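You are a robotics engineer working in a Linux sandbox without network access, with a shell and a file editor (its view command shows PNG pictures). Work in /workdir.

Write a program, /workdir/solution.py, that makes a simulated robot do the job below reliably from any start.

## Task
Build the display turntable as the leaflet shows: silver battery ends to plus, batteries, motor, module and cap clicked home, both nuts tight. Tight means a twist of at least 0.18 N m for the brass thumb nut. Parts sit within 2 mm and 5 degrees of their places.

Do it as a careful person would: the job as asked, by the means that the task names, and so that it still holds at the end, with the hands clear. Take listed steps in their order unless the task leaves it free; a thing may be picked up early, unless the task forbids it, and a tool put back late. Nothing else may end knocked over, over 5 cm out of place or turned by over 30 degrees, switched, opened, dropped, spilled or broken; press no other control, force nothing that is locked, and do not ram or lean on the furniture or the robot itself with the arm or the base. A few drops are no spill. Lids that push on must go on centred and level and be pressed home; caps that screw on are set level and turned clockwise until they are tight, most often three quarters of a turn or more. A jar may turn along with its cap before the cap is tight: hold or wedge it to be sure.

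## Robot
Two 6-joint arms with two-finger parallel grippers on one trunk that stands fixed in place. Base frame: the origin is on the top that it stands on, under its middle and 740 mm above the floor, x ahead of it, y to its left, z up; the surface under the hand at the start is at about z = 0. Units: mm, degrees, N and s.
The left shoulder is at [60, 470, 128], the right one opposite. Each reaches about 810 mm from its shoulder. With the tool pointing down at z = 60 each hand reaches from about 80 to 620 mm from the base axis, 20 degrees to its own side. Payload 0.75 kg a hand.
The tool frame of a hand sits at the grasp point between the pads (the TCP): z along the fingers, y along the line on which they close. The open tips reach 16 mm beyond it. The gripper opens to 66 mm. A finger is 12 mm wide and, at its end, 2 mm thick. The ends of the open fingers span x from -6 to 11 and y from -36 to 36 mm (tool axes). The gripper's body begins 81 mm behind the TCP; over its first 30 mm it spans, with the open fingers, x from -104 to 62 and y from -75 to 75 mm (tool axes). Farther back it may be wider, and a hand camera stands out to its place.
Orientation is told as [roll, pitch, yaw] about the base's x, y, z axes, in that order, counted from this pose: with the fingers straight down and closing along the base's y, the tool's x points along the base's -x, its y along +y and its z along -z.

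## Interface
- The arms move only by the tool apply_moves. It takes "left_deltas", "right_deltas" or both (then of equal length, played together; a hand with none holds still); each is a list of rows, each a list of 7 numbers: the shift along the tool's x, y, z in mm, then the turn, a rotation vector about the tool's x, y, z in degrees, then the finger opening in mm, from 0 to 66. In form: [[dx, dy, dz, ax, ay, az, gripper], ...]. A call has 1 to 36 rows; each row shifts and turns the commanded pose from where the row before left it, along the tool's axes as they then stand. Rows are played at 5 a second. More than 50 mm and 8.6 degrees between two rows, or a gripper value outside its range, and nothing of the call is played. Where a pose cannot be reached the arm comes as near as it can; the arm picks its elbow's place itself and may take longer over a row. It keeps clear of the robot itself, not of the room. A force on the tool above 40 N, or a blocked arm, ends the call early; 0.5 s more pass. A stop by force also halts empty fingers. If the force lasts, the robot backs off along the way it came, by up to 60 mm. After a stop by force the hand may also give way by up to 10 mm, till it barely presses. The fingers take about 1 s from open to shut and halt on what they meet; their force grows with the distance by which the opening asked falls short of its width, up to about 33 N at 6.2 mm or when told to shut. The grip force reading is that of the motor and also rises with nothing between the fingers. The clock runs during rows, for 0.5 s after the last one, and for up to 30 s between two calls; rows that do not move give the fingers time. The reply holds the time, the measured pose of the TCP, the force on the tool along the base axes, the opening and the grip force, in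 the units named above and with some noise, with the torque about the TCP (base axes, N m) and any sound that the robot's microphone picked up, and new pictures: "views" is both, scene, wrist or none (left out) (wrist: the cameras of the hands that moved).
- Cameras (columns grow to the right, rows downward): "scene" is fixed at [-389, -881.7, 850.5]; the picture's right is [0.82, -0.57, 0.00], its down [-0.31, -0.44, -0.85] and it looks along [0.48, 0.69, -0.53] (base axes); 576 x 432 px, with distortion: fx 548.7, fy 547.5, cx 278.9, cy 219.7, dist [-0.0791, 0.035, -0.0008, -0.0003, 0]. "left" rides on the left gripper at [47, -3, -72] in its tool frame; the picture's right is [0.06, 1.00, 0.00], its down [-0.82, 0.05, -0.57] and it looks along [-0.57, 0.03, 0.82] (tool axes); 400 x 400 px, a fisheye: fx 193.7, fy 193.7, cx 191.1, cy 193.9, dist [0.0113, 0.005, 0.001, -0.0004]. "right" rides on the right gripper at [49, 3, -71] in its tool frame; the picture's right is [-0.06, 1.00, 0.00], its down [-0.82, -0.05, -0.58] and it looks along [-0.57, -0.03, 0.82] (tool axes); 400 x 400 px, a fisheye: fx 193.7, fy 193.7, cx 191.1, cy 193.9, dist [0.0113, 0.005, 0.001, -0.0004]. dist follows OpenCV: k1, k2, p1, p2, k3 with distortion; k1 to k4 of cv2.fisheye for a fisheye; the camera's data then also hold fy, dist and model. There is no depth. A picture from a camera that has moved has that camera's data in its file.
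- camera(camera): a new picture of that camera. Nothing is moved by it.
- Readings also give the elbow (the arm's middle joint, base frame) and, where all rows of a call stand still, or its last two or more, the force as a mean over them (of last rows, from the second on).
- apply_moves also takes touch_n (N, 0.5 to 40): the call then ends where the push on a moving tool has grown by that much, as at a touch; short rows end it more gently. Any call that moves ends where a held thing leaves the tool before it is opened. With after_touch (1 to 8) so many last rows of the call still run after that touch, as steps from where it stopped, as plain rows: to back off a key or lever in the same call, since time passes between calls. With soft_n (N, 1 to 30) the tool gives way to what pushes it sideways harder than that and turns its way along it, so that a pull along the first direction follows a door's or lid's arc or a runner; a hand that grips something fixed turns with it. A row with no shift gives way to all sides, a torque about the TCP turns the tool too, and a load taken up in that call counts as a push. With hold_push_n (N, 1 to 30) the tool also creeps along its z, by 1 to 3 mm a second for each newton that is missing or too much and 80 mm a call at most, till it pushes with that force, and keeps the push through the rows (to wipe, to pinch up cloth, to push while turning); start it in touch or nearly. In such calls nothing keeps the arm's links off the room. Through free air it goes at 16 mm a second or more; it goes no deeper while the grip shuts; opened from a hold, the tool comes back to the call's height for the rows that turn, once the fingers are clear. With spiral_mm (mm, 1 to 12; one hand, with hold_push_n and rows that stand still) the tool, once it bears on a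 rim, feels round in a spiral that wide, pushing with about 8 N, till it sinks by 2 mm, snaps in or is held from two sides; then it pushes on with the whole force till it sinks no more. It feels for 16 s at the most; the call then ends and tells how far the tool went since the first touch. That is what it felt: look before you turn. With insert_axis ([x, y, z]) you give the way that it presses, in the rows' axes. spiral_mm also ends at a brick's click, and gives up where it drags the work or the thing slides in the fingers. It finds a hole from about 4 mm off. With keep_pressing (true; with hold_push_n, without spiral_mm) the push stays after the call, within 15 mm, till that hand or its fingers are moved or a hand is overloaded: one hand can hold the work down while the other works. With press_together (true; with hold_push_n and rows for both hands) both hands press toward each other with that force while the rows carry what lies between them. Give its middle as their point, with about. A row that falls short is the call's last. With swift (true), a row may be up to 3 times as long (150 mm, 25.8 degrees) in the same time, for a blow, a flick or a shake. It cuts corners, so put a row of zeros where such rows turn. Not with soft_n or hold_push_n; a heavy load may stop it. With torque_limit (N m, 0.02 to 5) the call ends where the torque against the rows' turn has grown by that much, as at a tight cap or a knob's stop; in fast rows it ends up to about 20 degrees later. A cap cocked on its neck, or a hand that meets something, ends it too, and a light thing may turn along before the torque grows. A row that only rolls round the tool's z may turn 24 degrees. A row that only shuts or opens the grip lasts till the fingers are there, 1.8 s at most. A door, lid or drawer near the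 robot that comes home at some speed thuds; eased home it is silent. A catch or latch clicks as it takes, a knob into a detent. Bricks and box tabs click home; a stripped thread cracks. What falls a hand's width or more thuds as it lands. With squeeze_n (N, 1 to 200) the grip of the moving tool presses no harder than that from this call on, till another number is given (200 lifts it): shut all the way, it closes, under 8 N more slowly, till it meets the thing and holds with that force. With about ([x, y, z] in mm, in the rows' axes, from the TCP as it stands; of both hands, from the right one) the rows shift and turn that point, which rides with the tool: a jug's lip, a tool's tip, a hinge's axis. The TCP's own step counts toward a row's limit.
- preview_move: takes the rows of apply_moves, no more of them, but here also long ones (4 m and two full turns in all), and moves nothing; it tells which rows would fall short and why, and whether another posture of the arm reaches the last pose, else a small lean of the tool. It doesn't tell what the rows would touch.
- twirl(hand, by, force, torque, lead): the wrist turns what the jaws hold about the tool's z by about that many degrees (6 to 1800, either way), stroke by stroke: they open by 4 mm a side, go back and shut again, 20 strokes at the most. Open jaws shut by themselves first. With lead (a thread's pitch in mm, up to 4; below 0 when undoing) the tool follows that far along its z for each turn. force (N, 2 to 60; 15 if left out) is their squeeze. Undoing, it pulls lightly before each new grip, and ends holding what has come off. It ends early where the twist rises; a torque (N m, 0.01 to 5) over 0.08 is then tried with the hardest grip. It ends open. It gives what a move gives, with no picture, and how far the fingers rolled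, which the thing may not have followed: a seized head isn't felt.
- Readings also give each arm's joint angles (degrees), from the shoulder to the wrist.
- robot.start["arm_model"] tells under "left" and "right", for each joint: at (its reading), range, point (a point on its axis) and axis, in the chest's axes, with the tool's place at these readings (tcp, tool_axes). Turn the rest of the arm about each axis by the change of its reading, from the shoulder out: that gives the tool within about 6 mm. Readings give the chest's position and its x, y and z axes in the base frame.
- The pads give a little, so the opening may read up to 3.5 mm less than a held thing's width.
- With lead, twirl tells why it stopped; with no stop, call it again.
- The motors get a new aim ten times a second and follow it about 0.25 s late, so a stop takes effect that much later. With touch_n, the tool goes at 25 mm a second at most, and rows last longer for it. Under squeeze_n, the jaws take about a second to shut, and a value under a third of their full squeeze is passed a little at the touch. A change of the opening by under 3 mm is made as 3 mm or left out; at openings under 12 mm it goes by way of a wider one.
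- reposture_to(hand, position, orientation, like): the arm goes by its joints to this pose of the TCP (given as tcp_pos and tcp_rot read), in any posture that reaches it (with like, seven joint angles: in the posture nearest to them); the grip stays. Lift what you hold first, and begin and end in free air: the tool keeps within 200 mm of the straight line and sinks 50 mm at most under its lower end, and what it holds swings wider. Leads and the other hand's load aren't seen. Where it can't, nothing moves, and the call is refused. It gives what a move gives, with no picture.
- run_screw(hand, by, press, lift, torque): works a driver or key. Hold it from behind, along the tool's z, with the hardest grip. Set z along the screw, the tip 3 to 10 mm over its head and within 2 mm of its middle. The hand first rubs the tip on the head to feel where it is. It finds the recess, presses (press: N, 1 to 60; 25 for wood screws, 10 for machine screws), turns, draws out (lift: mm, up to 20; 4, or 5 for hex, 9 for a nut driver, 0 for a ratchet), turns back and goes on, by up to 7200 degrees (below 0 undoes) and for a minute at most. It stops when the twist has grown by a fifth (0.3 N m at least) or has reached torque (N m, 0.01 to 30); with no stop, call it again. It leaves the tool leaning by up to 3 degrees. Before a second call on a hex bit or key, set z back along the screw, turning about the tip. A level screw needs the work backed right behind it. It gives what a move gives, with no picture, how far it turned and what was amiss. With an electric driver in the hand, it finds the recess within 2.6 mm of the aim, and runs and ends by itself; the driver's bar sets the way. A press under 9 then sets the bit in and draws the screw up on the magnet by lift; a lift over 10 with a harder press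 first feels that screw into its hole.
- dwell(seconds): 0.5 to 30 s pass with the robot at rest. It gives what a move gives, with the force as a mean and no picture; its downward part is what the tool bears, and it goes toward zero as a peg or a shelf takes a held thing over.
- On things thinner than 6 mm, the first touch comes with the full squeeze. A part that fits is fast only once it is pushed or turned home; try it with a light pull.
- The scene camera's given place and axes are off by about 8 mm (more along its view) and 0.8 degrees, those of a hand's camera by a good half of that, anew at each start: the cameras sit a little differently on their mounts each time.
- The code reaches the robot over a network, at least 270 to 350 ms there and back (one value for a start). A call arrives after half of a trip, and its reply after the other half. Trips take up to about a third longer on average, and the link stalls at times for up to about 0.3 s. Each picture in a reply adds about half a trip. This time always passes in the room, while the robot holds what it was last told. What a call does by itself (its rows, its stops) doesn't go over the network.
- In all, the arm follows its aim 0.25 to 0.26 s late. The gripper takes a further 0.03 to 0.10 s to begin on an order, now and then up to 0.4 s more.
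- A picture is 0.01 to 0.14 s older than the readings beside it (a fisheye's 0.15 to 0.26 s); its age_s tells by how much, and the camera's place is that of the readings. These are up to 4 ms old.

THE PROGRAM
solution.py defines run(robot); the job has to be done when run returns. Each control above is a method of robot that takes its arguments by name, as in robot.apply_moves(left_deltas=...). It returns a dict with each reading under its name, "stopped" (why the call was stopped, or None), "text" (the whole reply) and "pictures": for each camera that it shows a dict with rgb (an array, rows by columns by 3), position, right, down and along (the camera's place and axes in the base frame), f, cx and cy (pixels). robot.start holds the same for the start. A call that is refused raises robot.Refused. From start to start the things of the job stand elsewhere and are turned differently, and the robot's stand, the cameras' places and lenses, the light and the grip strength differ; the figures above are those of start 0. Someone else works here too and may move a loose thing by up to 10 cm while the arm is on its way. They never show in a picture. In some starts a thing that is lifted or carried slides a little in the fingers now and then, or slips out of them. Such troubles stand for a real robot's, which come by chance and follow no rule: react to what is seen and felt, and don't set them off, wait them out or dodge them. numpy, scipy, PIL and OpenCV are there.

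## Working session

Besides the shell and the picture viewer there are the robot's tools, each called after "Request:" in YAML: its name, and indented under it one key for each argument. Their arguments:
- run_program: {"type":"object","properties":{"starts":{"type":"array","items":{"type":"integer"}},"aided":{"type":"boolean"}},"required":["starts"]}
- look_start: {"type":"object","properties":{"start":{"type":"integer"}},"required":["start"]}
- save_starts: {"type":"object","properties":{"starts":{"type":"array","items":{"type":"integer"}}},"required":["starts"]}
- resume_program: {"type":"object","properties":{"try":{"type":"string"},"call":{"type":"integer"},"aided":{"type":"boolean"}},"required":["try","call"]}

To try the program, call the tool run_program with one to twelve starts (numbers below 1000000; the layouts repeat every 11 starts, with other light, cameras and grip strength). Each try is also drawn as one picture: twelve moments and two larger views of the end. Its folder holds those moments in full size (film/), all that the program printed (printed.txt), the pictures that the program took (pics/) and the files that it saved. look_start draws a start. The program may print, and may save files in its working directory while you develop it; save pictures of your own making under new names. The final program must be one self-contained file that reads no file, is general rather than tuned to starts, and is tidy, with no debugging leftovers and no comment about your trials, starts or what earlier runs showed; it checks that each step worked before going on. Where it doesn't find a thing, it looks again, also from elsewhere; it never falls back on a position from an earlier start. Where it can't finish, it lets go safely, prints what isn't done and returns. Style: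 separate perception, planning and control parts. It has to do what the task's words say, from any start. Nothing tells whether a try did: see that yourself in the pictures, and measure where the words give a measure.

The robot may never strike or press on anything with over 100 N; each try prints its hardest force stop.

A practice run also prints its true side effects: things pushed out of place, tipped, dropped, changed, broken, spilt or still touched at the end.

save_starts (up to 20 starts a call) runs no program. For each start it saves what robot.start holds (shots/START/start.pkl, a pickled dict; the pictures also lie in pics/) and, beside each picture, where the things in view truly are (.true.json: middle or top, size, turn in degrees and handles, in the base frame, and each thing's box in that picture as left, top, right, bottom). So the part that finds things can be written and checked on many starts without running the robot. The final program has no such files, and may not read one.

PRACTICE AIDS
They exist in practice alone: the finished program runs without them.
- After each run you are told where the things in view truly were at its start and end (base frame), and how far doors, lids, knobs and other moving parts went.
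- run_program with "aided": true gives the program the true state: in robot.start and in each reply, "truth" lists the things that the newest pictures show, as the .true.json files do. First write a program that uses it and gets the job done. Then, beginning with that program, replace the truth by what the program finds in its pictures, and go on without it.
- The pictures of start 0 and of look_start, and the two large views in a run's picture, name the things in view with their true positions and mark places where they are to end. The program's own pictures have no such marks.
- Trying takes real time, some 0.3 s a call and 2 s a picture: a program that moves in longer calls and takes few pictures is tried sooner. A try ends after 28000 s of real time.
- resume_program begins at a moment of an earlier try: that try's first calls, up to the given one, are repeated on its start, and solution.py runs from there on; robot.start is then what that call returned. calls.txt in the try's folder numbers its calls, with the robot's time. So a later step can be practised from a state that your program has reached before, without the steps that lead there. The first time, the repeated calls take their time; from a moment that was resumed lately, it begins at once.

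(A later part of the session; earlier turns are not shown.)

Request:
run_program:
  starts: [56,57,58,59,60,61,62,63,64,65,66,67]
  aided: true

```text
start 56: the program ran to its end; ended at 3625 s after 1098 calls; force stops 0; side effects: none; picture: runs/040_start56/film.png
truly, at the start (base frame, mm): white gear middle [517.0, -288.0, 16.0], turned 86.0 degrees; yellow gear middle [225.0, -63.0, 17.0], turned 19.0 degrees; blue gear middle [228.0, -137.0, 17.0], turned -9.0 degrees; red drive gear middle [382.0, -257.0, 39.0], turned -45.0 degrees; clear top plate middle [423.0, 385.0, 18.0], turned -90.0 degrees; steel ball middle [202.0, 93.0, 7.0], turned 99.0 degrees; steel ball middle [246.0, 240.0, 17.0], turned -90.0 degrees; steel ball middle [238.0, 303.0, 17.0], turned 110.0 degrees; black platter middle [418.0, -115.0, 19.0], turned -90.0 degrees; green battery middle [308.0, 249.0, 17.0], turned 150.0 degrees; green battery middle [203.0, 197.0, 7.0], turned -88.0 degrees; brass thumb nut middle [257.0, 140.0, 17.0], turned -126.0 degrees; brass thumb nut middle [288.0, -100.0, 17.0], turned 127.0 degrees; round motor middle [247.0, 410.0, 22.0], turned -13.0 degrees; speed module middle [241.0, 18.0, 19.0], turned 39.0 degrees; silver centre cap middle [319.0, -154.0, 17.0], turned 151.0 degrees
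truly, at the end (base frame, mm): white gear middle [335.0, 70.0, 51.0], turned -150.0 degrees; yellow gear middle [225.0, -63.0, 17.0], turned 19.0 degrees; blue gear middle [228.0, -137.0, 17.0], turned -9.0 degrees; red drive gear middle [382.0, -257.0, 39.0], turned -45.0 degrees; clear top plate middle [423.0, 385.0, 18.0], turned -90.0 degrees; steel ball middle [202.0, 93.0, 7.0], turned 99.0 degrees; steel ball middle [246.0, 240.0, 17.0], turned -90.0 degrees; steel ball middle [238.0, 303.0, 17.0], turned 110.0 degrees; black platter middle [418.0, -115.0, 19.0], turned -90.0 degrees; green battery middle [381.0, 171.0, 32.0], turned -90.0 degrees; green battery middle [343.0, 171.0, 31.0], turned -90.0 degrees; brass thumb nut middle [166.0, 343.0, 7.0], turned -26.0 degrees; brass thumb nut middle [205.0, -213.0, 11.0], turned 124.0 degrees; round motor middle [324.0, 97.0, 34.0], turned -43.0 degrees; speed module middle [417.0, 130.0, 29.0], turned -90.0 degrees; silver centre cap middle [261.0, -306.0, 11.0], turned 177.0 degrees
Trying again: no motor is to be seen.
Trying again: the motor is not where it was seen.
Trying again: no motor is to be seen.
Trying again: the motor is not where it was seen.
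Trying again: no motor is to be seen.
Trying again: the motor has not stayed in its seat.
Trying again: no way to grip the motor is free.
FAILED motor
Trying again: the white gear has not stayed in its seat.
Trying again: the white gear is not where it was seen.
Trying again: the white gear is not where it was seen.
Trying again: the white gear is not where it was seen.
Trying again: the white gear is not where it was seen.
Trying again: the white gear is not where it was seen.
Trying again: the white gear is not where it was seen.
FAILED white gear
Stopped: the white gear is not where it was seen.
Not done: white gear, yellow gear, blue gear, red gear, top plate, nut, nut, ball, ball, ball, platter, cap

start 57: the program ran to its end; ended at 3548 s after 1394 calls; force stops 0; side effects: none; picture: runs/040_start57/film.png
truly, at the start (base frame, mm): white gear middle [272.0, -208.0, 17.0], turned -14.0 degrees; yellow gear middle [217.0, -131.0, 17.0], turned 87.0 degrees; blue gear middle [443.0, -332.0, 17.0], turned 150.0 degrees; red drive gear middle [358.0, -348.0, 39.0], turned -90.0 degrees; clear top plate middle [423.0, 285.0, 18.0], turned -90.0 degrees; steel ball middle [302.0, 315.0, 17.0], turned -150.0 degrees; steel ball middle [247.0, 137.0, 17.0], turned 128.0 degrees; black platter middle [418.0, -215.0, 19.0], turned -90.0 degrees; green battery middle [248.0, 458.0, 7.0], turned -1.0 degrees; green battery middle [255.0, 355.0, 17.0], turned -90.0 degrees; brass thumb nut middle [206.0, 75.0, 11.0], turned -21.0 degrees; brass thumb nut middle [205.0, -209.0, 11.0], turned 115.0 degrees; round motor middle [286.0, 229.0, 22.0], turned -134.0 degrees; speed module middle [383.0, 417.0, 16.0], turned 77.0 degrees; silver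 centre cap middle [501.0, -401.0, 11.0], turned 76.0 degrees; turntable chassis middle [363.0, 10.0, 47.0], turned -90.0 degrees
truly, at the end (base frame, mm): white gear middle [334.0, -30.0, 47.0], turned -1.0 degrees; yellow gear middle [362.0, -44.0, 52.0], turned 86.0 degrees; clear top plate middle [363.0, 9.0, 76.0], turned -90.0 degrees; black platter middle [363.0, 10.0, 95.0], turned -46.0 degrees; brass thumb nut middle [420.0, -68.0, 79.0], turned 32.0 degrees; brass thumb nut middle [305.0, 88.0, 79.0], turned -23.0 degrees; round motor middle [201.0, 250.0, 17.0], turned -140.0 degrees; silver centre cap middle [363.0, 10.0, 111.0], turned -150.0 degrees; yellow paint bottle middle [381.0, -694.0, 41.0], turned -90.0 degrees; needle oil bottle middle [325.0, -694.0, 31.0], turned -90.0 degrees; green paint bottle middle [381.0, -752.0, 41.0], turned -90.0 degrees; cleaner bottle middle [381.0, -810.0, 44.0], turned -90.0 degrees; airbrush middle [317.0, -820.0, 17.0], turned -90.0 degrees; airbrush project board middle [461.0, -810.0, 5.0], turned -90.0 degrees
Trying again: the motor is not where it was seen.
Trying again: no motor is to be seen.
Trying again: no motor is to be seen.
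Trying again: the motor is not where it was seen.
Trying again: no motor is to be seen.
Trying again: no motor is to be seen.
Trying again: no motor is to be seen.
FAILED motor
Trying again: the cap is not where it was seen.

start 58: the program ran to its end; ended at 213 s after 62 calls; force stops 0; side effects: turntable motor is still touched; picture: runs/040_start58/film.png
truly, at the start (base frame, mm): white gear middle [213.0, -395.0, 17.0], turned -90.0 degrees; yellow gear middle [207.0, -180.0, 17.0], turned 25.0 degrees; blue gear middle [235.0, -311.0, 17.0], turned -5.0 degrees; red drive gear middle [476.0, -430.0, 36.0], turned 32.0 degrees; clear top plate middle [433.0, 306.0, 18.0], turned -171.0 degrees; steel ball middle [433.0, 192.0, 17.0], turned 55.0 degrees; steel ball middle [203.0, 112.0, 17.0], turned -179.0 degrees; steel ball middle [401.0, 193.0, 17.0], turned -162.0 degrees; black platter middle [368.0, -265.0, 19.0], turned -90.0 degrees; green battery middle [229.0, 351.0, 17.0], turned -179.0 degrees; green battery middle [191.0, 273.0, 19.0], turned 26.0 degrees; brass thumb nut middle [308.0, 148.0, 17.0], turned 23.0 degrees; brass thumb nut middle [273.0, 104.0, 17.0], turned -88.0 degrees; round motor middle [222.0, 172.0, 22.0], turned 51.0 degrees; speed module middle [174.0, 72.0, 19.0], turned -123.0 degrees; silver centre cap middle [332.0, -388.0, 17.0], turned 36.0 degrees
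truly, at the end (base frame, mm): white gear middle [213.0, -395.0, 17.0], turned -90.0 degrees; yellow gear middle [207.0, -180.0, 17.0], turned 25.0 degrees; blue gear middle [235.0, -311.0, 17.0], turned -5.0 degrees; red drive gear middle [476.0, -430.0, 36.0], turned 32.0 degrees; clear top plate middle [433.0, 306.0, 18.0], turned -171.0 degrees; steel ball middle [433.0, 192.0, 17.0], turned 55.0 degrees; steel ball middle [401.0, 193.0, 17.0], turned -162.0 degrees; black platter middle [368.0, -265.0, 19.0], turned -90.0 degrees; green battery middle [191.0, 273.0, 19.0], turned 26.0 degrees; brass thumb nut middle [308.0, 148.0, 17.0], turned 23.0 degrees; brass thumb nut middle [273.0, 104.0, 17.0], turned -87.0 degrees; round motor middle [155.0, 152.0, 48.0], turned 39.0 degrees; speed module middle [174.0, 72.0, 19.0], turned -123.0 degrees; silver centre cap middle [332.0, -388.0, 17.0], turned 36.0 degrees; turntable chassis middle [313.0, -40.0, 47.0], turned -90.0 degrees; turntable project board middle [313.0, -40.0, 7.0], turned -90.0 degrees
C[0]['yaw']))@(np.array(T[0]['centre'])-(*C[0]['centre'][:2],0))
      ^^^^^^^^^^^^^^^
AttributeError: 'NoneType' object has no attribute 'workplace'

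start 59: the program ran to its end; ended at 288 s after 109 calls; force stops 0; side effects: turntable nut0 is still touched; picture: runs/040_start59/film.png
truly, at the start (base frame, mm): white gear middle [349.0, -186.0, 17.0], turned -80.0 degrees; yellow gear middle [168.0, -155.0, 17.0], turned -155.0 degrees; blue gear middle [226.0, -228.0, 17.0], turned -72.0 degrees; red drive gear middle [317.0, -301.0, 39.0], turned 100.0 degrees; clear top plate middle [373.0, 335.0, 18.0], turned -90.0 degrees; steel ball middle [267.0, 452.0, 17.0], turned -16.0 degrees; steel ball middle [163.0, 95.0, 17.0], turned 37.0 degrees; steel ball middle [239.0, 294.0, 17.0], turned -116.0 degrees; black platter middle [451.0, -330.0, 19.0], turned 169.0 degrees; green battery middle [164.0, 203.0, 17.0], turned 9.0 degrees; green battery middle [134.0, 153.0, 7.0], turned -92.0 degrees; brass thumb nut middle [242.0, 185.0, 17.0], turned -114.0 degrees; brass thumb nut middle [187.0, -8.0, 17.0], turned -134.0 degrees; round motor middle [188.0, 346.0, 22.0], turned 131.0 degrees; speed module middle [212.0, 467.0, 16.0], turned 78.0 degrees; silver centre cap middle [451.0, -197.0, 17.0], turned -35.0 degrees
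truly, at the end (base frame, mm): white gear middle [349.0, -186.0, 17.0], turned -80.0 degrees; yellow gear middle [168.0, -155.0, 17.0], turned -155.0 degrees; blue gear middle [226.0, -228.0, 17.0], turned -72.0 degrees; red drive gear middle [317.0, -301.0, 39.0], turned 100.0 degrees; clear top plate middle [373.0, 335.0, 18.0], turned -90.0 degrees; steel ball middle [267.0, 452.0, 17.0], turned -16.0 degrees; steel ball middle [163.0, 95.0, 17.0], turned 37.0 degrees; steel ball middle [239.0, 294.0, 17.0], turned -116.0 degrees; black platter middle [451.0, -330.0, 19.0], turned 169.0 degrees; green battery middle [164.0, 203.0, 17.0], turned 9.0 degrees; green battery middle [134.0, 153.0, 7.0], turned -92.0 degrees; brass thumb nut middle [162.0, 266.0, 45.0], turned -112.0 degrees; brass thumb nut middle [187.0, -8.0, 17.0], turned -134.0 degrees; round motor middle [150.0, 327.0, 17.0], turned 124.0 degrees; speed module middle [212.0, 467.0, 16.0], turned 79.0 degrees; silver centre cap middle [451.0, -197.0, 17.0], turned -35.0 degrees
C[0]['yaw']))@(np.array(T[0]['centre'])-(*C[0]['centre'][:2],0))
      ^^^^^^^^^^^^^^^
AttributeError: 'NoneType' object has no attribute 'workplace'

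start 60: the program ran to its end; ended at 212 s after 63 calls; force stops 0; side effects: turntable motor is still touched; picture: runs/040_start60/film.png
truly, at the start (base frame, mm): white gear middle [243.0, -73.0, 17.0], turned -168.0 degrees; yellow gear middle [208.0, -146.0, 15.0], turned -131.0 degrees; blue gear middle [337.0, -271.0, 17.0], turned -20.0 degrees; red drive gear middle [351.0, -141.0, 39.0], turned -39.0 degrees; clear top plate middle [460.0, 339.0, 18.0], turned 178.0 degrees; steel ball middle [260.0, 63.0, 17.0], turned -13.0 degrees; steel ball middle [314.0, 145.0, 17.0], turned 155.0 degrees; steel ball middle [346.0, 161.0, 17.0], turned 14.0 degrees; black platter middle [505.0, -367.0, 19.0], turned 18.0 degrees; green battery middle [280.0, 284.0, 17.0], turned -148.0 degrees; green battery middle [214.0, 396.0, 17.0], turned -137.0 degrees; brass thumb nut middle [237.0, 263.0, 17.0], turned -41.0 degrees; brass thumb nut middle [214.0, 159.0, 17.0], turned 102.0 degrees; round motor middle [250.0, 100.0, 22.0], turned -91.0 degrees; speed module middle [279.0, 422.0, 9.0], turned -3.0 degrees; silver centre cap middle [265.0, -400.0, 11.0], turned -20.0 degrees
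truly, at the end (base frame, mm): white gear middle [243.0, -73.0, 17.0], turned -168.0 degrees; yellow gear middle [208.0, -146.0, 15.0], turned -131.0 degrees; blue gear middle [337.0, -271.0, 17.0], turned -20.0 degrees; red drive gear middle [351.0, -141.0, 39.0], turned -39.0 degrees; clear top plate middle [460.0, 339.0, 18.0], turned 178.0 degrees; steel ball middle [260.0, 63.0, 17.0], turned -13.0 degrees; steel ball middle [314.0, 145.0, 17.0], turned 155.0 degrees; steel ball middle [346.0, 161.0, 17.0], turned 14.0 degrees; black platter middle [505.0, -367.0, 19.0], turned 18.0 degrees; green battery middle [214.0, 396.0, 17.0], turned -137.0 degrees; brass thumb nut middle [237.0, 263.0, 17.0], turned -41.0 degrees; brass thumb nut middle [214.0, 159.0, 17.0], turned 102.0 degrees; round motor middle [208.0, 70.0, 51.0], turned -104.0 degrees; silver centre cap middle [265.0, -400.0, 11.0], turned -20.0 degrees; turntable chassis middle [363.0, 10.0, 47.0], turned -90.0 degrees; turntable project board middle [363.0, 10.0, 7.0], turned -90.0 degrees
C[0]['yaw']))@(np.array(T[0]['centre'])-(*C[0]['centre'][:2],0))
      ^^^^^^^^^^^^^^^
AttributeError: 'NoneType' object has no attribute 'workplace'

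start 61: the program ran to its end; ended at 209 s after 62 calls; force stops 0; side effects: turntable motor is still touched; picture: runs/040_start61/film.png
truly, at the start (base frame, mm): white gear middle [205.0, -433.0, 17.0], turned 127.0 degrees; yellow gear middle [234.0, -191.0, 17.0], turned 45.0 degrees; blue gear middle [213.0, -310.0, 17.0], turned -90.0 degrees; red drive gear middle [342.0, -391.0, 39.0], turned -25.0 degrees; clear top plate middle [373.0, 235.0, 18.0], turned -90.0 degrees; steel ball middle [278.0, 359.0, 17.0], turned -75.0 degrees; steel ball middle [152.0, -33.0, 7.0], turned 77.0 degrees; black platter middle [368.0, -265.0, 19.0], turned -90.0 degrees; green battery middle [209.0, 267.0, 17.0], turned 175.0 degrees; green battery middle [225.0, 334.0, 17.0], turned 92.0 degrees; brass thumb nut middle [305.0, 97.0, 17.0], turned -41.0 degrees; brass thumb nut middle [200.0, -119.0, 17.0], turned 120.0 degrees; round motor middle [185.0, 88.0, 22.0], turned 16.0 degrees; speed module middle [179.0, 174.0, 19.0], turned 167.0 degrees; silver centre cap middle [457.0, -413.0, 17.0], turned 50.0 degrees; turntable chassis middle [313.0, -40.0, 47.0], turned -90.0 degrees
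truly, at the end (base frame, mm): white gear middle [205.0, -433.0, 17.0], turned 127.0 degrees; yellow gear middle [234.0, -191.0, 17.0], turned 45.0 degrees; blue gear middle [213.0, -310.0, 17.0], turned -90.0 degrees; red drive gear middle [342.0, -391.0, 39.0], turned -25.0 degrees; clear top plate middle [373.0, 235.0, 18.0], turned -90.0 degrees; black platter middle [368.0, -265.0, 19.0], turned -90.0 degrees; green battery middle [209.0, 267.0, 17.0], turned 175.0 degrees; green battery middle [225.0, 334.0, 17.0], turned 92.0 degrees; brass thumb nut middle [305.0, 97.0, 17.0], turned -41.0 degrees; brass thumb nut middle [200.0, -119.0, 17.0], turned 120.0 degrees; round motor middle [156.0, 113.0, 48.0], turned 21.0 degrees; speed module middle [179.0, 174.0, 19.0], turned 167.0 degrees; silver centre cap middle [457.0, -413.0, 17.0], turned 50.0 degrees; turntable chassis middle [313.0, -40.0, 47.0], turned -90.0 degrees; turntable project board middle [313.0, -40.0, 7.0], turned -90.0 degrees; yellow paint bottle middle [331.0, -744.0, 41.0], turned -90.0 degrees
C[0]['yaw']))@(np.array(T[0]['centre'])-(*C[0]['centre'][:2],0))
      ^^^^^^^^^^^^^^^
AttributeError: 'NoneType' object has no attribute 'workplace'

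start 62: the program ran to its end; ended at 4189 s after 1580 calls; force stops 0; side effects: none; picture: runs/040_start62/film.png
truly, at the start (base frame, mm): white gear middle [270.0, -298.0, 15.0], turned -121.0 degrees; yellow gear middle [224.0, -137.0, 17.0], turned -127.0 degrees; blue gear middle [257.0, -219.0, 17.0], turned -113.0 degrees; red drive gear middle [401.0, -243.0, 39.0], turned 79.0 degrees; clear top plate middle [493.0, 419.0, 18.0], turned -173.0 degrees; steel ball middle [252.0, 285.0, 17.0], turned 171.0 degrees; steel ball middle [220.0, 277.0, 17.0], turned 20.0 degrees; steel ball middle [240.0, 30.0, 17.0], turned 88.0 degrees; black platter middle [418.0, -115.0, 19.0], turned -90.0 degrees; green battery middle [304.0, 552.0, 7.0], turned -148.0 degrees; green battery middle [309.0, 425.0, 17.0], turned -6.0 degrees; brass thumb nut middle [220.0, 323.0, 17.0], turned -65.0 degrees; brass thumb nut middle [278.0, -47.0, 17.0], turned -43.0 degrees; round motor middle [219.0, 453.0, 22.0], turned 105.0 degrees; speed module middle [361.0, 249.0, 19.0], turned -105.0 degrees; silver centre cap middle [496.0, -242.0, 17.0], turned -69.0 degrees
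truly, at the end (base frame, mm): white gear middle [334.0, 70.0, 47.0], turned 15.0 degrees; yellow gear middle [361.0, 56.0, 52.0], turned -128.0 degrees; clear top plate middle [362.0, 111.0, 76.0], turned -90.0 degrees; black platter middle [362.0, 110.0, 95.0], turned -27.0 degrees; brass thumb nut middle [304.0, 189.0, 79.0], turned -88.0 degrees; brass thumb nut middle [420.0, 32.0, 79.0], turned -1.0 degrees; round motor middle [202.0, 157.0, 17.0], turned 60.0 degrees; silver centre cap middle [363.0, 110.0, 111.0], turned -34.0 degrees; yellow paint bottle middle [381.0, -594.0, 41.0], turned -90.0 degrees; needle oil bottle middle [325.0, -594.0, 31.0], turned -90.0 degrees; small colour cup middle [439.0, -594.0, 24.0], turned -90.0 degrees; green paint bottle middle [381.0, -652.0, 41.0], turned -90.0 degrees; cleaner bottle middle [381.0, -710.0, 44.0], turned -90.0 degrees; airbrush middle [317.0, -720.0, 17.0], turned -90.0 degrees; airbrush project board middle [461.0, -710.0, 5.0], turned -90.0 degrees; red paint bottle middle [381.0, -768.0, 41.0], turned -90.0 degrees
Trying again: no motor is to be seen.
Trying again: the motor is not where it was seen.
Trying again: no motor is to be seen.
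Trying again: no motor is to be seen.
Trying again: no motor is to be seen.
Trying again: the motor is not where it was seen.
Trying again: no motor is to be seen.
FAILED motor
Trying again: the cap has moved.
Trying again: the cap has moved.

start 63: the program ran to its end; ended at 3846 s after 1908 calls; force stops 0; side effects: none; picture: runs/040_start63/film.png
truly, at the start (base frame, mm): white gear middle [286.0, -273.0, 17.0], turned 76.0 degrees; yellow gear middle [202.0, -33.0, 14.0], turned 154.0 degrees; blue gear middle [508.0, -254.0, 17.0], turned -112.0 degrees; red drive gear middle [382.0, -266.0, 39.0], turned 158.0 degrees; clear top plate middle [496.0, 440.0, 18.0], turned 3.0 degrees; steel ball middle [235.0, 426.0, 17.0], turned 172.0 degrees; steel ball middle [113.0, 144.0, 7.0], turned -82.0 degrees; steel ball middle [206.0, 240.0, 7.0], turned 117.0 degrees; black platter middle [347.0, -72.0, 19.0], turned 88.0 degrees; green battery middle [325.0, 249.0, 17.0], turned 3.0 degrees; green battery middle [251.0, 567.0, 7.0], turned 168.0 degrees; brass thumb nut middle [217.0, 186.0, 17.0], turned 124.0 degrees; brass thumb nut middle [285.0, 370.0, 17.0], turned -91.0 degrees; round motor middle [258.0, 259.0, 22.0], turned 104.0 degrees; speed module middle [228.0, 315.0, 19.0], turned -50.0 degrees; silver centre cap middle [271.0, -208.0, 17.0], turned -104.0 degrees
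truly, at the end (base frame, mm): clear top plate middle [363.0, 110.0, 76.0], turned -90.0 degrees; black platter middle [363.0, 111.0, 95.0], turned 142.0 degrees; brass thumb nut middle [305.0, 188.0, 79.0], turned 118.0 degrees; brass thumb nut middle [420.0, 32.0, 79.0], turned 136.0 degrees; round motor middle [201.0, 390.0, 17.0], turned 118.0 degrees; silver centre cap middle [363.0, 110.0, 111.0], turned 170.0 degrees; yellow paint bottle middle [381.0, -594.0, 41.0], turned -90.0 degrees; needle oil bottle middle [325.0, -594.0, 31.0], turned -90.0 degrees; small colour cup middle [439.0, -594.0, 24.0], turned -90.0 degrees; green paint bottle middle [381.0, -652.0, 41.0], turned -90.0 degrees; cleaner bottle middle [381.0, -710.0, 44.0], turned -90.0 degrees; airbrush middle [318.0, -720.0, 17.0], turned -90.0 degrees; airbrush project board middle [461.0, -710.0, 5.0], turned -90.0 degrees; red paint bottle middle [381.0, -768.0, 41.0], turned -90.0 degrees; turntable chassis middle [363.0, 110.0, 47.0], turned -90.0 degrees; turntable project board middle [363.0, 110.0, 7.0], turned -90.0 degrees
Trying again: the motor has moved.
Trying again: the motor is not where it was seen.
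Trying again: no motor is to be seen.
Trying again: the motor is not where it was seen.
Trying again: no motor is to be seen.
Trying again: no motor is to be seen.
Trying again: the motor is not where it was seen.
FAILED motor
Trying again: the fingers do not get down to the cap.
Trying again: the fingers missed the cap.

start 64: the program ran to its end; ended at 2764 s after 1448 calls; force stops 0; side effects: none; picture: runs/040_start64/film.png
truly, at the start (base frame, mm): white gear middle [284.0, -236.0, 17.0], turned 71.0 degrees; yellow gear middle [240.0, 6.0, 17.0], turned 96.0 degrees; blue gear middle [226.0, -135.0, 17.0], turned 89.0 degrees; red drive gear middle [356.0, -302.0, 37.0], turned 174.0 degrees; clear top plate middle [423.0, 385.0, 18.0], turned -90.0 degrees; steel ball middle [335.0, 241.0, 17.0], turned 148.0 degrees; steel ball middle [204.0, 87.0, 7.0], turned -14.0 degrees; steel ball middle [301.0, 235.0, 17.0], turned 162.0 degrees; black platter middle [418.0, -115.0, 19.0], turned -90.0 degrees; green battery middle [325.0, 470.0, 17.0], turned -81.0 degrees; green battery middle [223.0, 292.0, 17.0], turned 152.0 degrees; brass thumb nut middle [311.0, -20.0, 17.0], turned 33.0 degrees; brass thumb nut middle [205.0, 202.0, 12.0], turned 66.0 degrees; round motor middle [233.0, 354.0, 22.0], turned 126.0 degrees; speed module middle [207.0, 438.0, 16.0], turned -44.0 degrees; silver centre cap middle [434.0, -278.0, 17.0], turned -104.0 degrees
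truly, at the end (base frame, mm): yellow gear middle [361.0, 56.0, 52.0], turned 97.0 degrees; clear top plate middle [362.0, 111.0, 76.0], turned -90.0 degrees; black platter middle [362.0, 110.0, 95.0], turned -61.0 degrees; brass thumb nut middle [420.0, 32.0, 79.0], turned -117.0 degrees; brass thumb nut middle [305.0, 188.0, 79.0], turned -41.0 degrees; round motor middle [326.0, 100.0, 32.0], turned 72.0 degrees; silver centre cap middle [362.0, 110.0, 111.0], turned -80.0 degrees; yellow paint bottle middle [381.0, -594.0, 41.0], turned -90.0 degrees; needle oil bottle middle [325.0, -594.0, 31.0], turned -90.0 degrees; green paint bottle middle [381.0, -652.0, 41.0], turned -90.0 degrees; cleaner bottle middle [381.0, -710.0, 44.0], turned -90.0 degrees; airbrush middle [318.0, -720.0, 17.0], turned -90.0 degrees; airbrush project board middle [461.0, -710.0, 5.0], turned -90.0 degrees; red paint bottle middle [381.0, -768.0, 41.0], turned -90.0 degrees; turntable chassis middle [363.0, 110.0, 47.0], turned -90.0 degrees; turntable project board middle [363.0, 110.0, 7.0], turned -90.0 degrees
Trying again: the cap does not go into its place.

start 65: the program ran to its end; ended at 243 s after 134 calls; force stops 0; side effects: turntable motor is still touched; picture: runs/040_start65/film.png
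truly, at the start (base frame, mm): white gear middle [266.0, -382.0, 17.0], turned -93.0 degrees; yellow gear middle [181.0, -132.0, 17.0], turned -110.0 degrees; blue gear middle [171.0, -275.0, 17.0], turned -70.0 degrees; red drive gear middle [358.0, -399.0, 39.0], turned -70.0 degrees; clear top plate middle [360.0, 353.0, 18.0], turned 95.0 degrees; steel ball middle [438.0, 225.0, 17.0], turned -39.0 degrees; steel ball middle [270.0, 102.0, 17.0], turned 60.0 degrees; steel ball middle [232.0, 105.0, 17.0], turned 136.0 degrees; black platter middle [388.0, -279.0, 19.0], turned -179.0 degrees; green battery middle [211.0, 161.0, 17.0], turned 38.0 degrees; green battery middle [375.0, 206.0, 17.0], turned -89.0 degrees; brass thumb nut middle [165.0, 32.0, 17.0], turned -81.0 degrees; brass thumb nut middle [245.0, -262.0, 17.0], turned -60.0 degrees; round motor middle [309.0, 154.0, 22.0], turned 24.0 degrees; speed module middle [154.0, 198.0, 15.0], turned 169.0 degrees; silver centre cap middle [434.0, -413.0, 17.0], turned 171.0 degrees
truly, at the end (base frame, mm): white gear middle [266.0, -382.0, 17.0], turned -93.0 degrees; yellow gear middle [181.0, -132.0, 17.0], turned -110.0 degrees; blue gear middle [171.0, -275.0, 17.0], turned -70.0 degrees; red drive gear middle [358.0, -399.0, 39.0], turned -70.0 degrees; clear top plate middle [360.0, 353.0, 18.0], turned 95.0 degrees; steel ball middle [270.0, 102.0, 17.0], turned 60.0 degrees; steel ball middle [232.0, 105.0, 17.0], turned 136.0 degrees; black platter middle [388.0, -279.0, 19.0], turned -179.0 degrees; green battery middle [211.0, 161.0, 17.0], turned 38.0 degrees; green battery middle [375.0, 206.0, 17.0], turned -89.0 degrees; brass thumb nut middle [165.0, 32.0, 17.0], turned -81.0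 degrees; brass thumb nut middle [245.0, -262.0, 17.0], turned -60.0 degrees; round motor middle [162.0, 280.0, 50.0], turned 1.0 degrees; speed module middle [154.0, 198.0, 15.0], turned 169.0 degrees; silver centre cap middle [434.0, -413.0, 17.0], turned 171.0 degrees; turntable chassis middle [313.0, -40.0, 47.0], turned -90.0 degrees
C[0]['yaw']))@(np.array(T[0]['centre'])-(*C[0]['centre'][:2],0))
      ^^^^^^^^^^^^^^^
AttributeError: 'NoneType' object has no attribute 'workplace'

start 66: the program ran to its end; ended at 3992 s after 1635 calls; force stops 1, the hardest at 40 N; side effects: none; picture: runs/040_start66/film.png
truly, at the start (base frame, mm): white gear middle [213.0, -245.0, 17.0], turned -90.0 degrees; yellow gear middle [210.0, -42.0, 17.0], turned 170.0 degrees; blue gear middle [283.0, -176.0, 17.0], turned 153.0 degrees; red drive gear middle [288.0, -263.0, 39.0], turned -123.0 degrees; clear top plate middle [373.0, 385.0, 18.0], turned -90.0 degrees; steel ball middle [249.0, 297.0, 17.0], turned 125.0 degrees; steel ball middle [262.0, 229.0, 17.0], turned -174.0 degrees; steel ball middle [180.0, 25.0, 17.0], turned -162.0 degrees; black platter middle [468.0, -258.0, 18.0], turned -87.0 degrees; green battery middle [209.0, 522.0, 7.0], turned -12.0 degrees; green battery middle [189.0, 285.0, 17.0], turned -1.0 degrees; brass thumb nut middle [241.0, 411.0, 17.0], turned -171.0 degrees; brass thumb nut middle [183.0, 188.0, 17.0], turned -92.0 degrees; round motor middle [224.0, 340.0, 22.0], turned 77.0 degrees; speed module middle [158.0, 120.0, 17.0], turned -134.0 degrees; silver centre cap middle [476.0, -141.0, 11.0], turned 87.0 degrees
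truly, at the end (base frame, mm): white gear middle [284.0, 71.0, 47.0], turned -91.0 degrees; clear top plate middle [313.0, 110.0, 76.0], turned -90.0 degrees; black platter middle [312.0, 110.0, 95.0], turned 14.0 degrees; brass thumb nut middle [255.0, 188.0, 79.0], turned 119.0 degrees; brass thumb nut middle [371.0, 32.0, 79.0], turned -126.0 degrees; round motor middle [150.0, 350.0, 17.0], turned 80.0 degrees; silver centre cap middle [313.0, 110.0, 111.0], turned 76.0 degrees; yellow paint bottle middle [331.0, -594.0, 41.0], turned -90.0 degrees; needle oil bottle middle [275.0, -594.0, 31.0], turned -90.0 degrees; small colour cup middle [389.0, -594.0, 24.0], turned -90.0 degrees; green paint bottle middle [331.0, -652.0, 41.0], turned -90.0 degrees; cleaner bottle middle [331.0, -710.0, 44.0], turned -90.0 degrees; airbrush middle [268.0, -720.0, 17.0], turned -90.0 degrees; airbrush project board middle [411.0, -710.0, 5.0], turned -90.0 degrees; red paint bottle middle [331.0, -768.0, 41.0], turned -90.0 degrees; airbrush caddy middle [502.0, -710.0, 21.0], turned -90.0 degrees
Trying again: the battery has moved.
Trying again: the battery is not where it was seen.
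Trying again: the left arm stopped: stopped in row 2 (left hand): the force on the tool passed its limit at 40 N (the readings are from after the stop); the commanded pose is now the measured one.
Trying again: no motor is to be seen.
Trying again: no motor is to be seen.
Trying again: no motor is to be seen.
Trying again: no motor is to be seen.
Trying again: no motor is to be seen.
Trying again: the motor is not where it was seen.
Trying again: no motor is to be seen.
FAILED motor

start 67: the program ran to its end; ended at 224 s after 73 calls; force stops 0; side effects: turntable motor is still touched; picture: runs/040_start67/film.png
truly, at the start (base frame, mm): white gear middle [518.0, -288.0, 16.0], turned 86.0 degrees; yellow gear middle [225.0, -63.0, 17.0], turned 19.0 degrees; blue gear middle [228.0, -137.0, 17.0], turned -9.0 degrees; red drive gear middle [382.0, -257.0, 39.0], turned -45.0 degrees; clear top plate middle [423.0, 385.0, 18.0], turned -90.0 degrees; steel ball middle [202.0, 93.0, 7.0], turned 99.0 degrees; steel ball middle [246.0, 240.0, 17.0], turned -90.0 degrees; steel ball middle [238.0, 303.0, 17.0], turned 110.0 degrees; black platter middle [418.0, -115.0, 19.0], turned -90.0 degrees; green battery middle [308.0, 249.0, 17.0], turned 150.0 degrees; green battery middle [203.0, 197.0, 7.0], turned -87.0 degrees; brass thumb nut middle [257.0, 140.0, 17.0], turned -126.0 degrees; brass thumb nut middle [288.0, -100.0, 17.0], turned 127.0 degrees; round motor middle [247.0, 410.0, 22.0], turned -13.0 degrees; speed module middle [241.0, 18.0, 19.0], turned 39.0 degrees; silver centre cap middle [319.0, -154.0, 17.0], turned 151.0 degrees
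truly, at the end (base frame, mm): white gear middle [518.0, -288.0, 16.0], turned 86.0 degrees; yellow gear middle [225.0, -63.0, 17.0], turned 19.0 degrees; blue gear middle [228.0, -137.0, 17.0], turned -9.0 degrees; red drive gear middle [382.0, -257.0, 39.0], turned -45.0 degrees; clear top plate middle [423.0, 385.0, 18.0], turned -90.0 degrees; steel ball middle [202.0, 93.0, 7.0], turned 99.0 degrees; steel ball middle [246.0, 240.0, 17.0], turned -90.0 degrees; steel ball middle [238.0, 303.0, 17.0], turned 110.0 degrees; black platter middle [418.0, -115.0, 19.0], turned -90.0 degrees; green battery middle [308.0, 249.0, 17.0], turned 150.0 degrees; green battery middle [203.0, 197.0, 7.0], turned -87.0 degrees; brass thumb nut middle [257.0, 140.0, 17.0], turned -126.0 degrees; brass thumb nut middle [288.0, -100.0, 17.0], turned 127.0 degrees; round motor middle [205.0, 399.0, 50.0], turned -28.0 degrees; speed module middle [241.0, 18.0, 19.0], turned 39.0 degrees; silver centre cap middle [319.0, -154.0, 17.0], turned 151.0 degrees
C[0]['yaw']))@(np.array(T[0]['centre'])-(*C[0]['centre'][:2],0))
      ^^^^^^^^^^^^^^^
AttributeError: 'NoneType' object has no attribute 'workplace'
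```

```bash
cd /workdir; ls; ls src dev | head -100; wc -l src/*.py
```

```text
build.py
dev
pics
runs
shots
solution.py
src
src_v10
src_v11
src_v7
src_v8
src_v9
start0
dev:
Ts.pkl
Ts2.pkl
__pycache__
a.out
aims.py
b.out
ba.py
ba2.py
body.npy
brief.sh
cal_009.pkl
cal_010_start12.pkl
cal_010_start13.pkl
cal_010_start14.pkl
cal_010_start15.pkl
cal_010_start16.pkl
cal_010_start17.pkl
cal_010_start18.pkl
cal_010_start19.pkl
cal_010_start20.pkl
cal_010_start21.pkl
cal_012.pkl
cam.py
chfits.pkl
data.py
dbg.py
downs.py
e100.py
e101.py
e102.py
e103.py
e104.py
e105.py
e106.py
e107.py
e108.py
e109.py
e110.py
e111.py
e112.py
e13a.py
ed.py
ih.py
ims0.pkl
ims1.pkl
inhand_035_start13.pkl
inhand_035_start16.pkl
inhand_035_start18.pkl
inhand_035_start19.pkl
inhand_035_start20.pkl
inhand_035_start21.pkl
jumps.py
kin.py
lateral.py
layouts.pkl
leads.py
lib.py
m_base.py
m_body.py
m_close.py
m_collect.py
m_e1.py
m_e2.py
m_e3.py
m_e4.py
m_e5.py
m_e6.py
m_e7.py
m_edge.py
m_full.py
m_noise.py
m_res.py
m_steer.py
m_x.py
mk_inhand.py
mk_layouts.out
mk_layouts.py
nutatt.pkl
nuts.py
plot.py
pushes.py
rec.py
recal.py
red_cases.pkl
res.sh
s.sh
s0.txt
s1.txt
seats.py
sim.py
simall.sh
slides.py
src_ctx4
t1.py
t10.py
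t100.py
t101.py
t102.py
t103.py
    26 src/00_head.py
     8 src/05_log.py
   322 src/10_geometry.py
    98 src/15_chain.py
   189 src/20_kit.py
   109 src/25_workplace.py
   330 src/30_perception.py
   332 src/35_finding.py
   307 src/40_planning.py
   257 src/50_control.py
   234 src/60_crew.py
   389 src/70_builder.py
  2601 total
```

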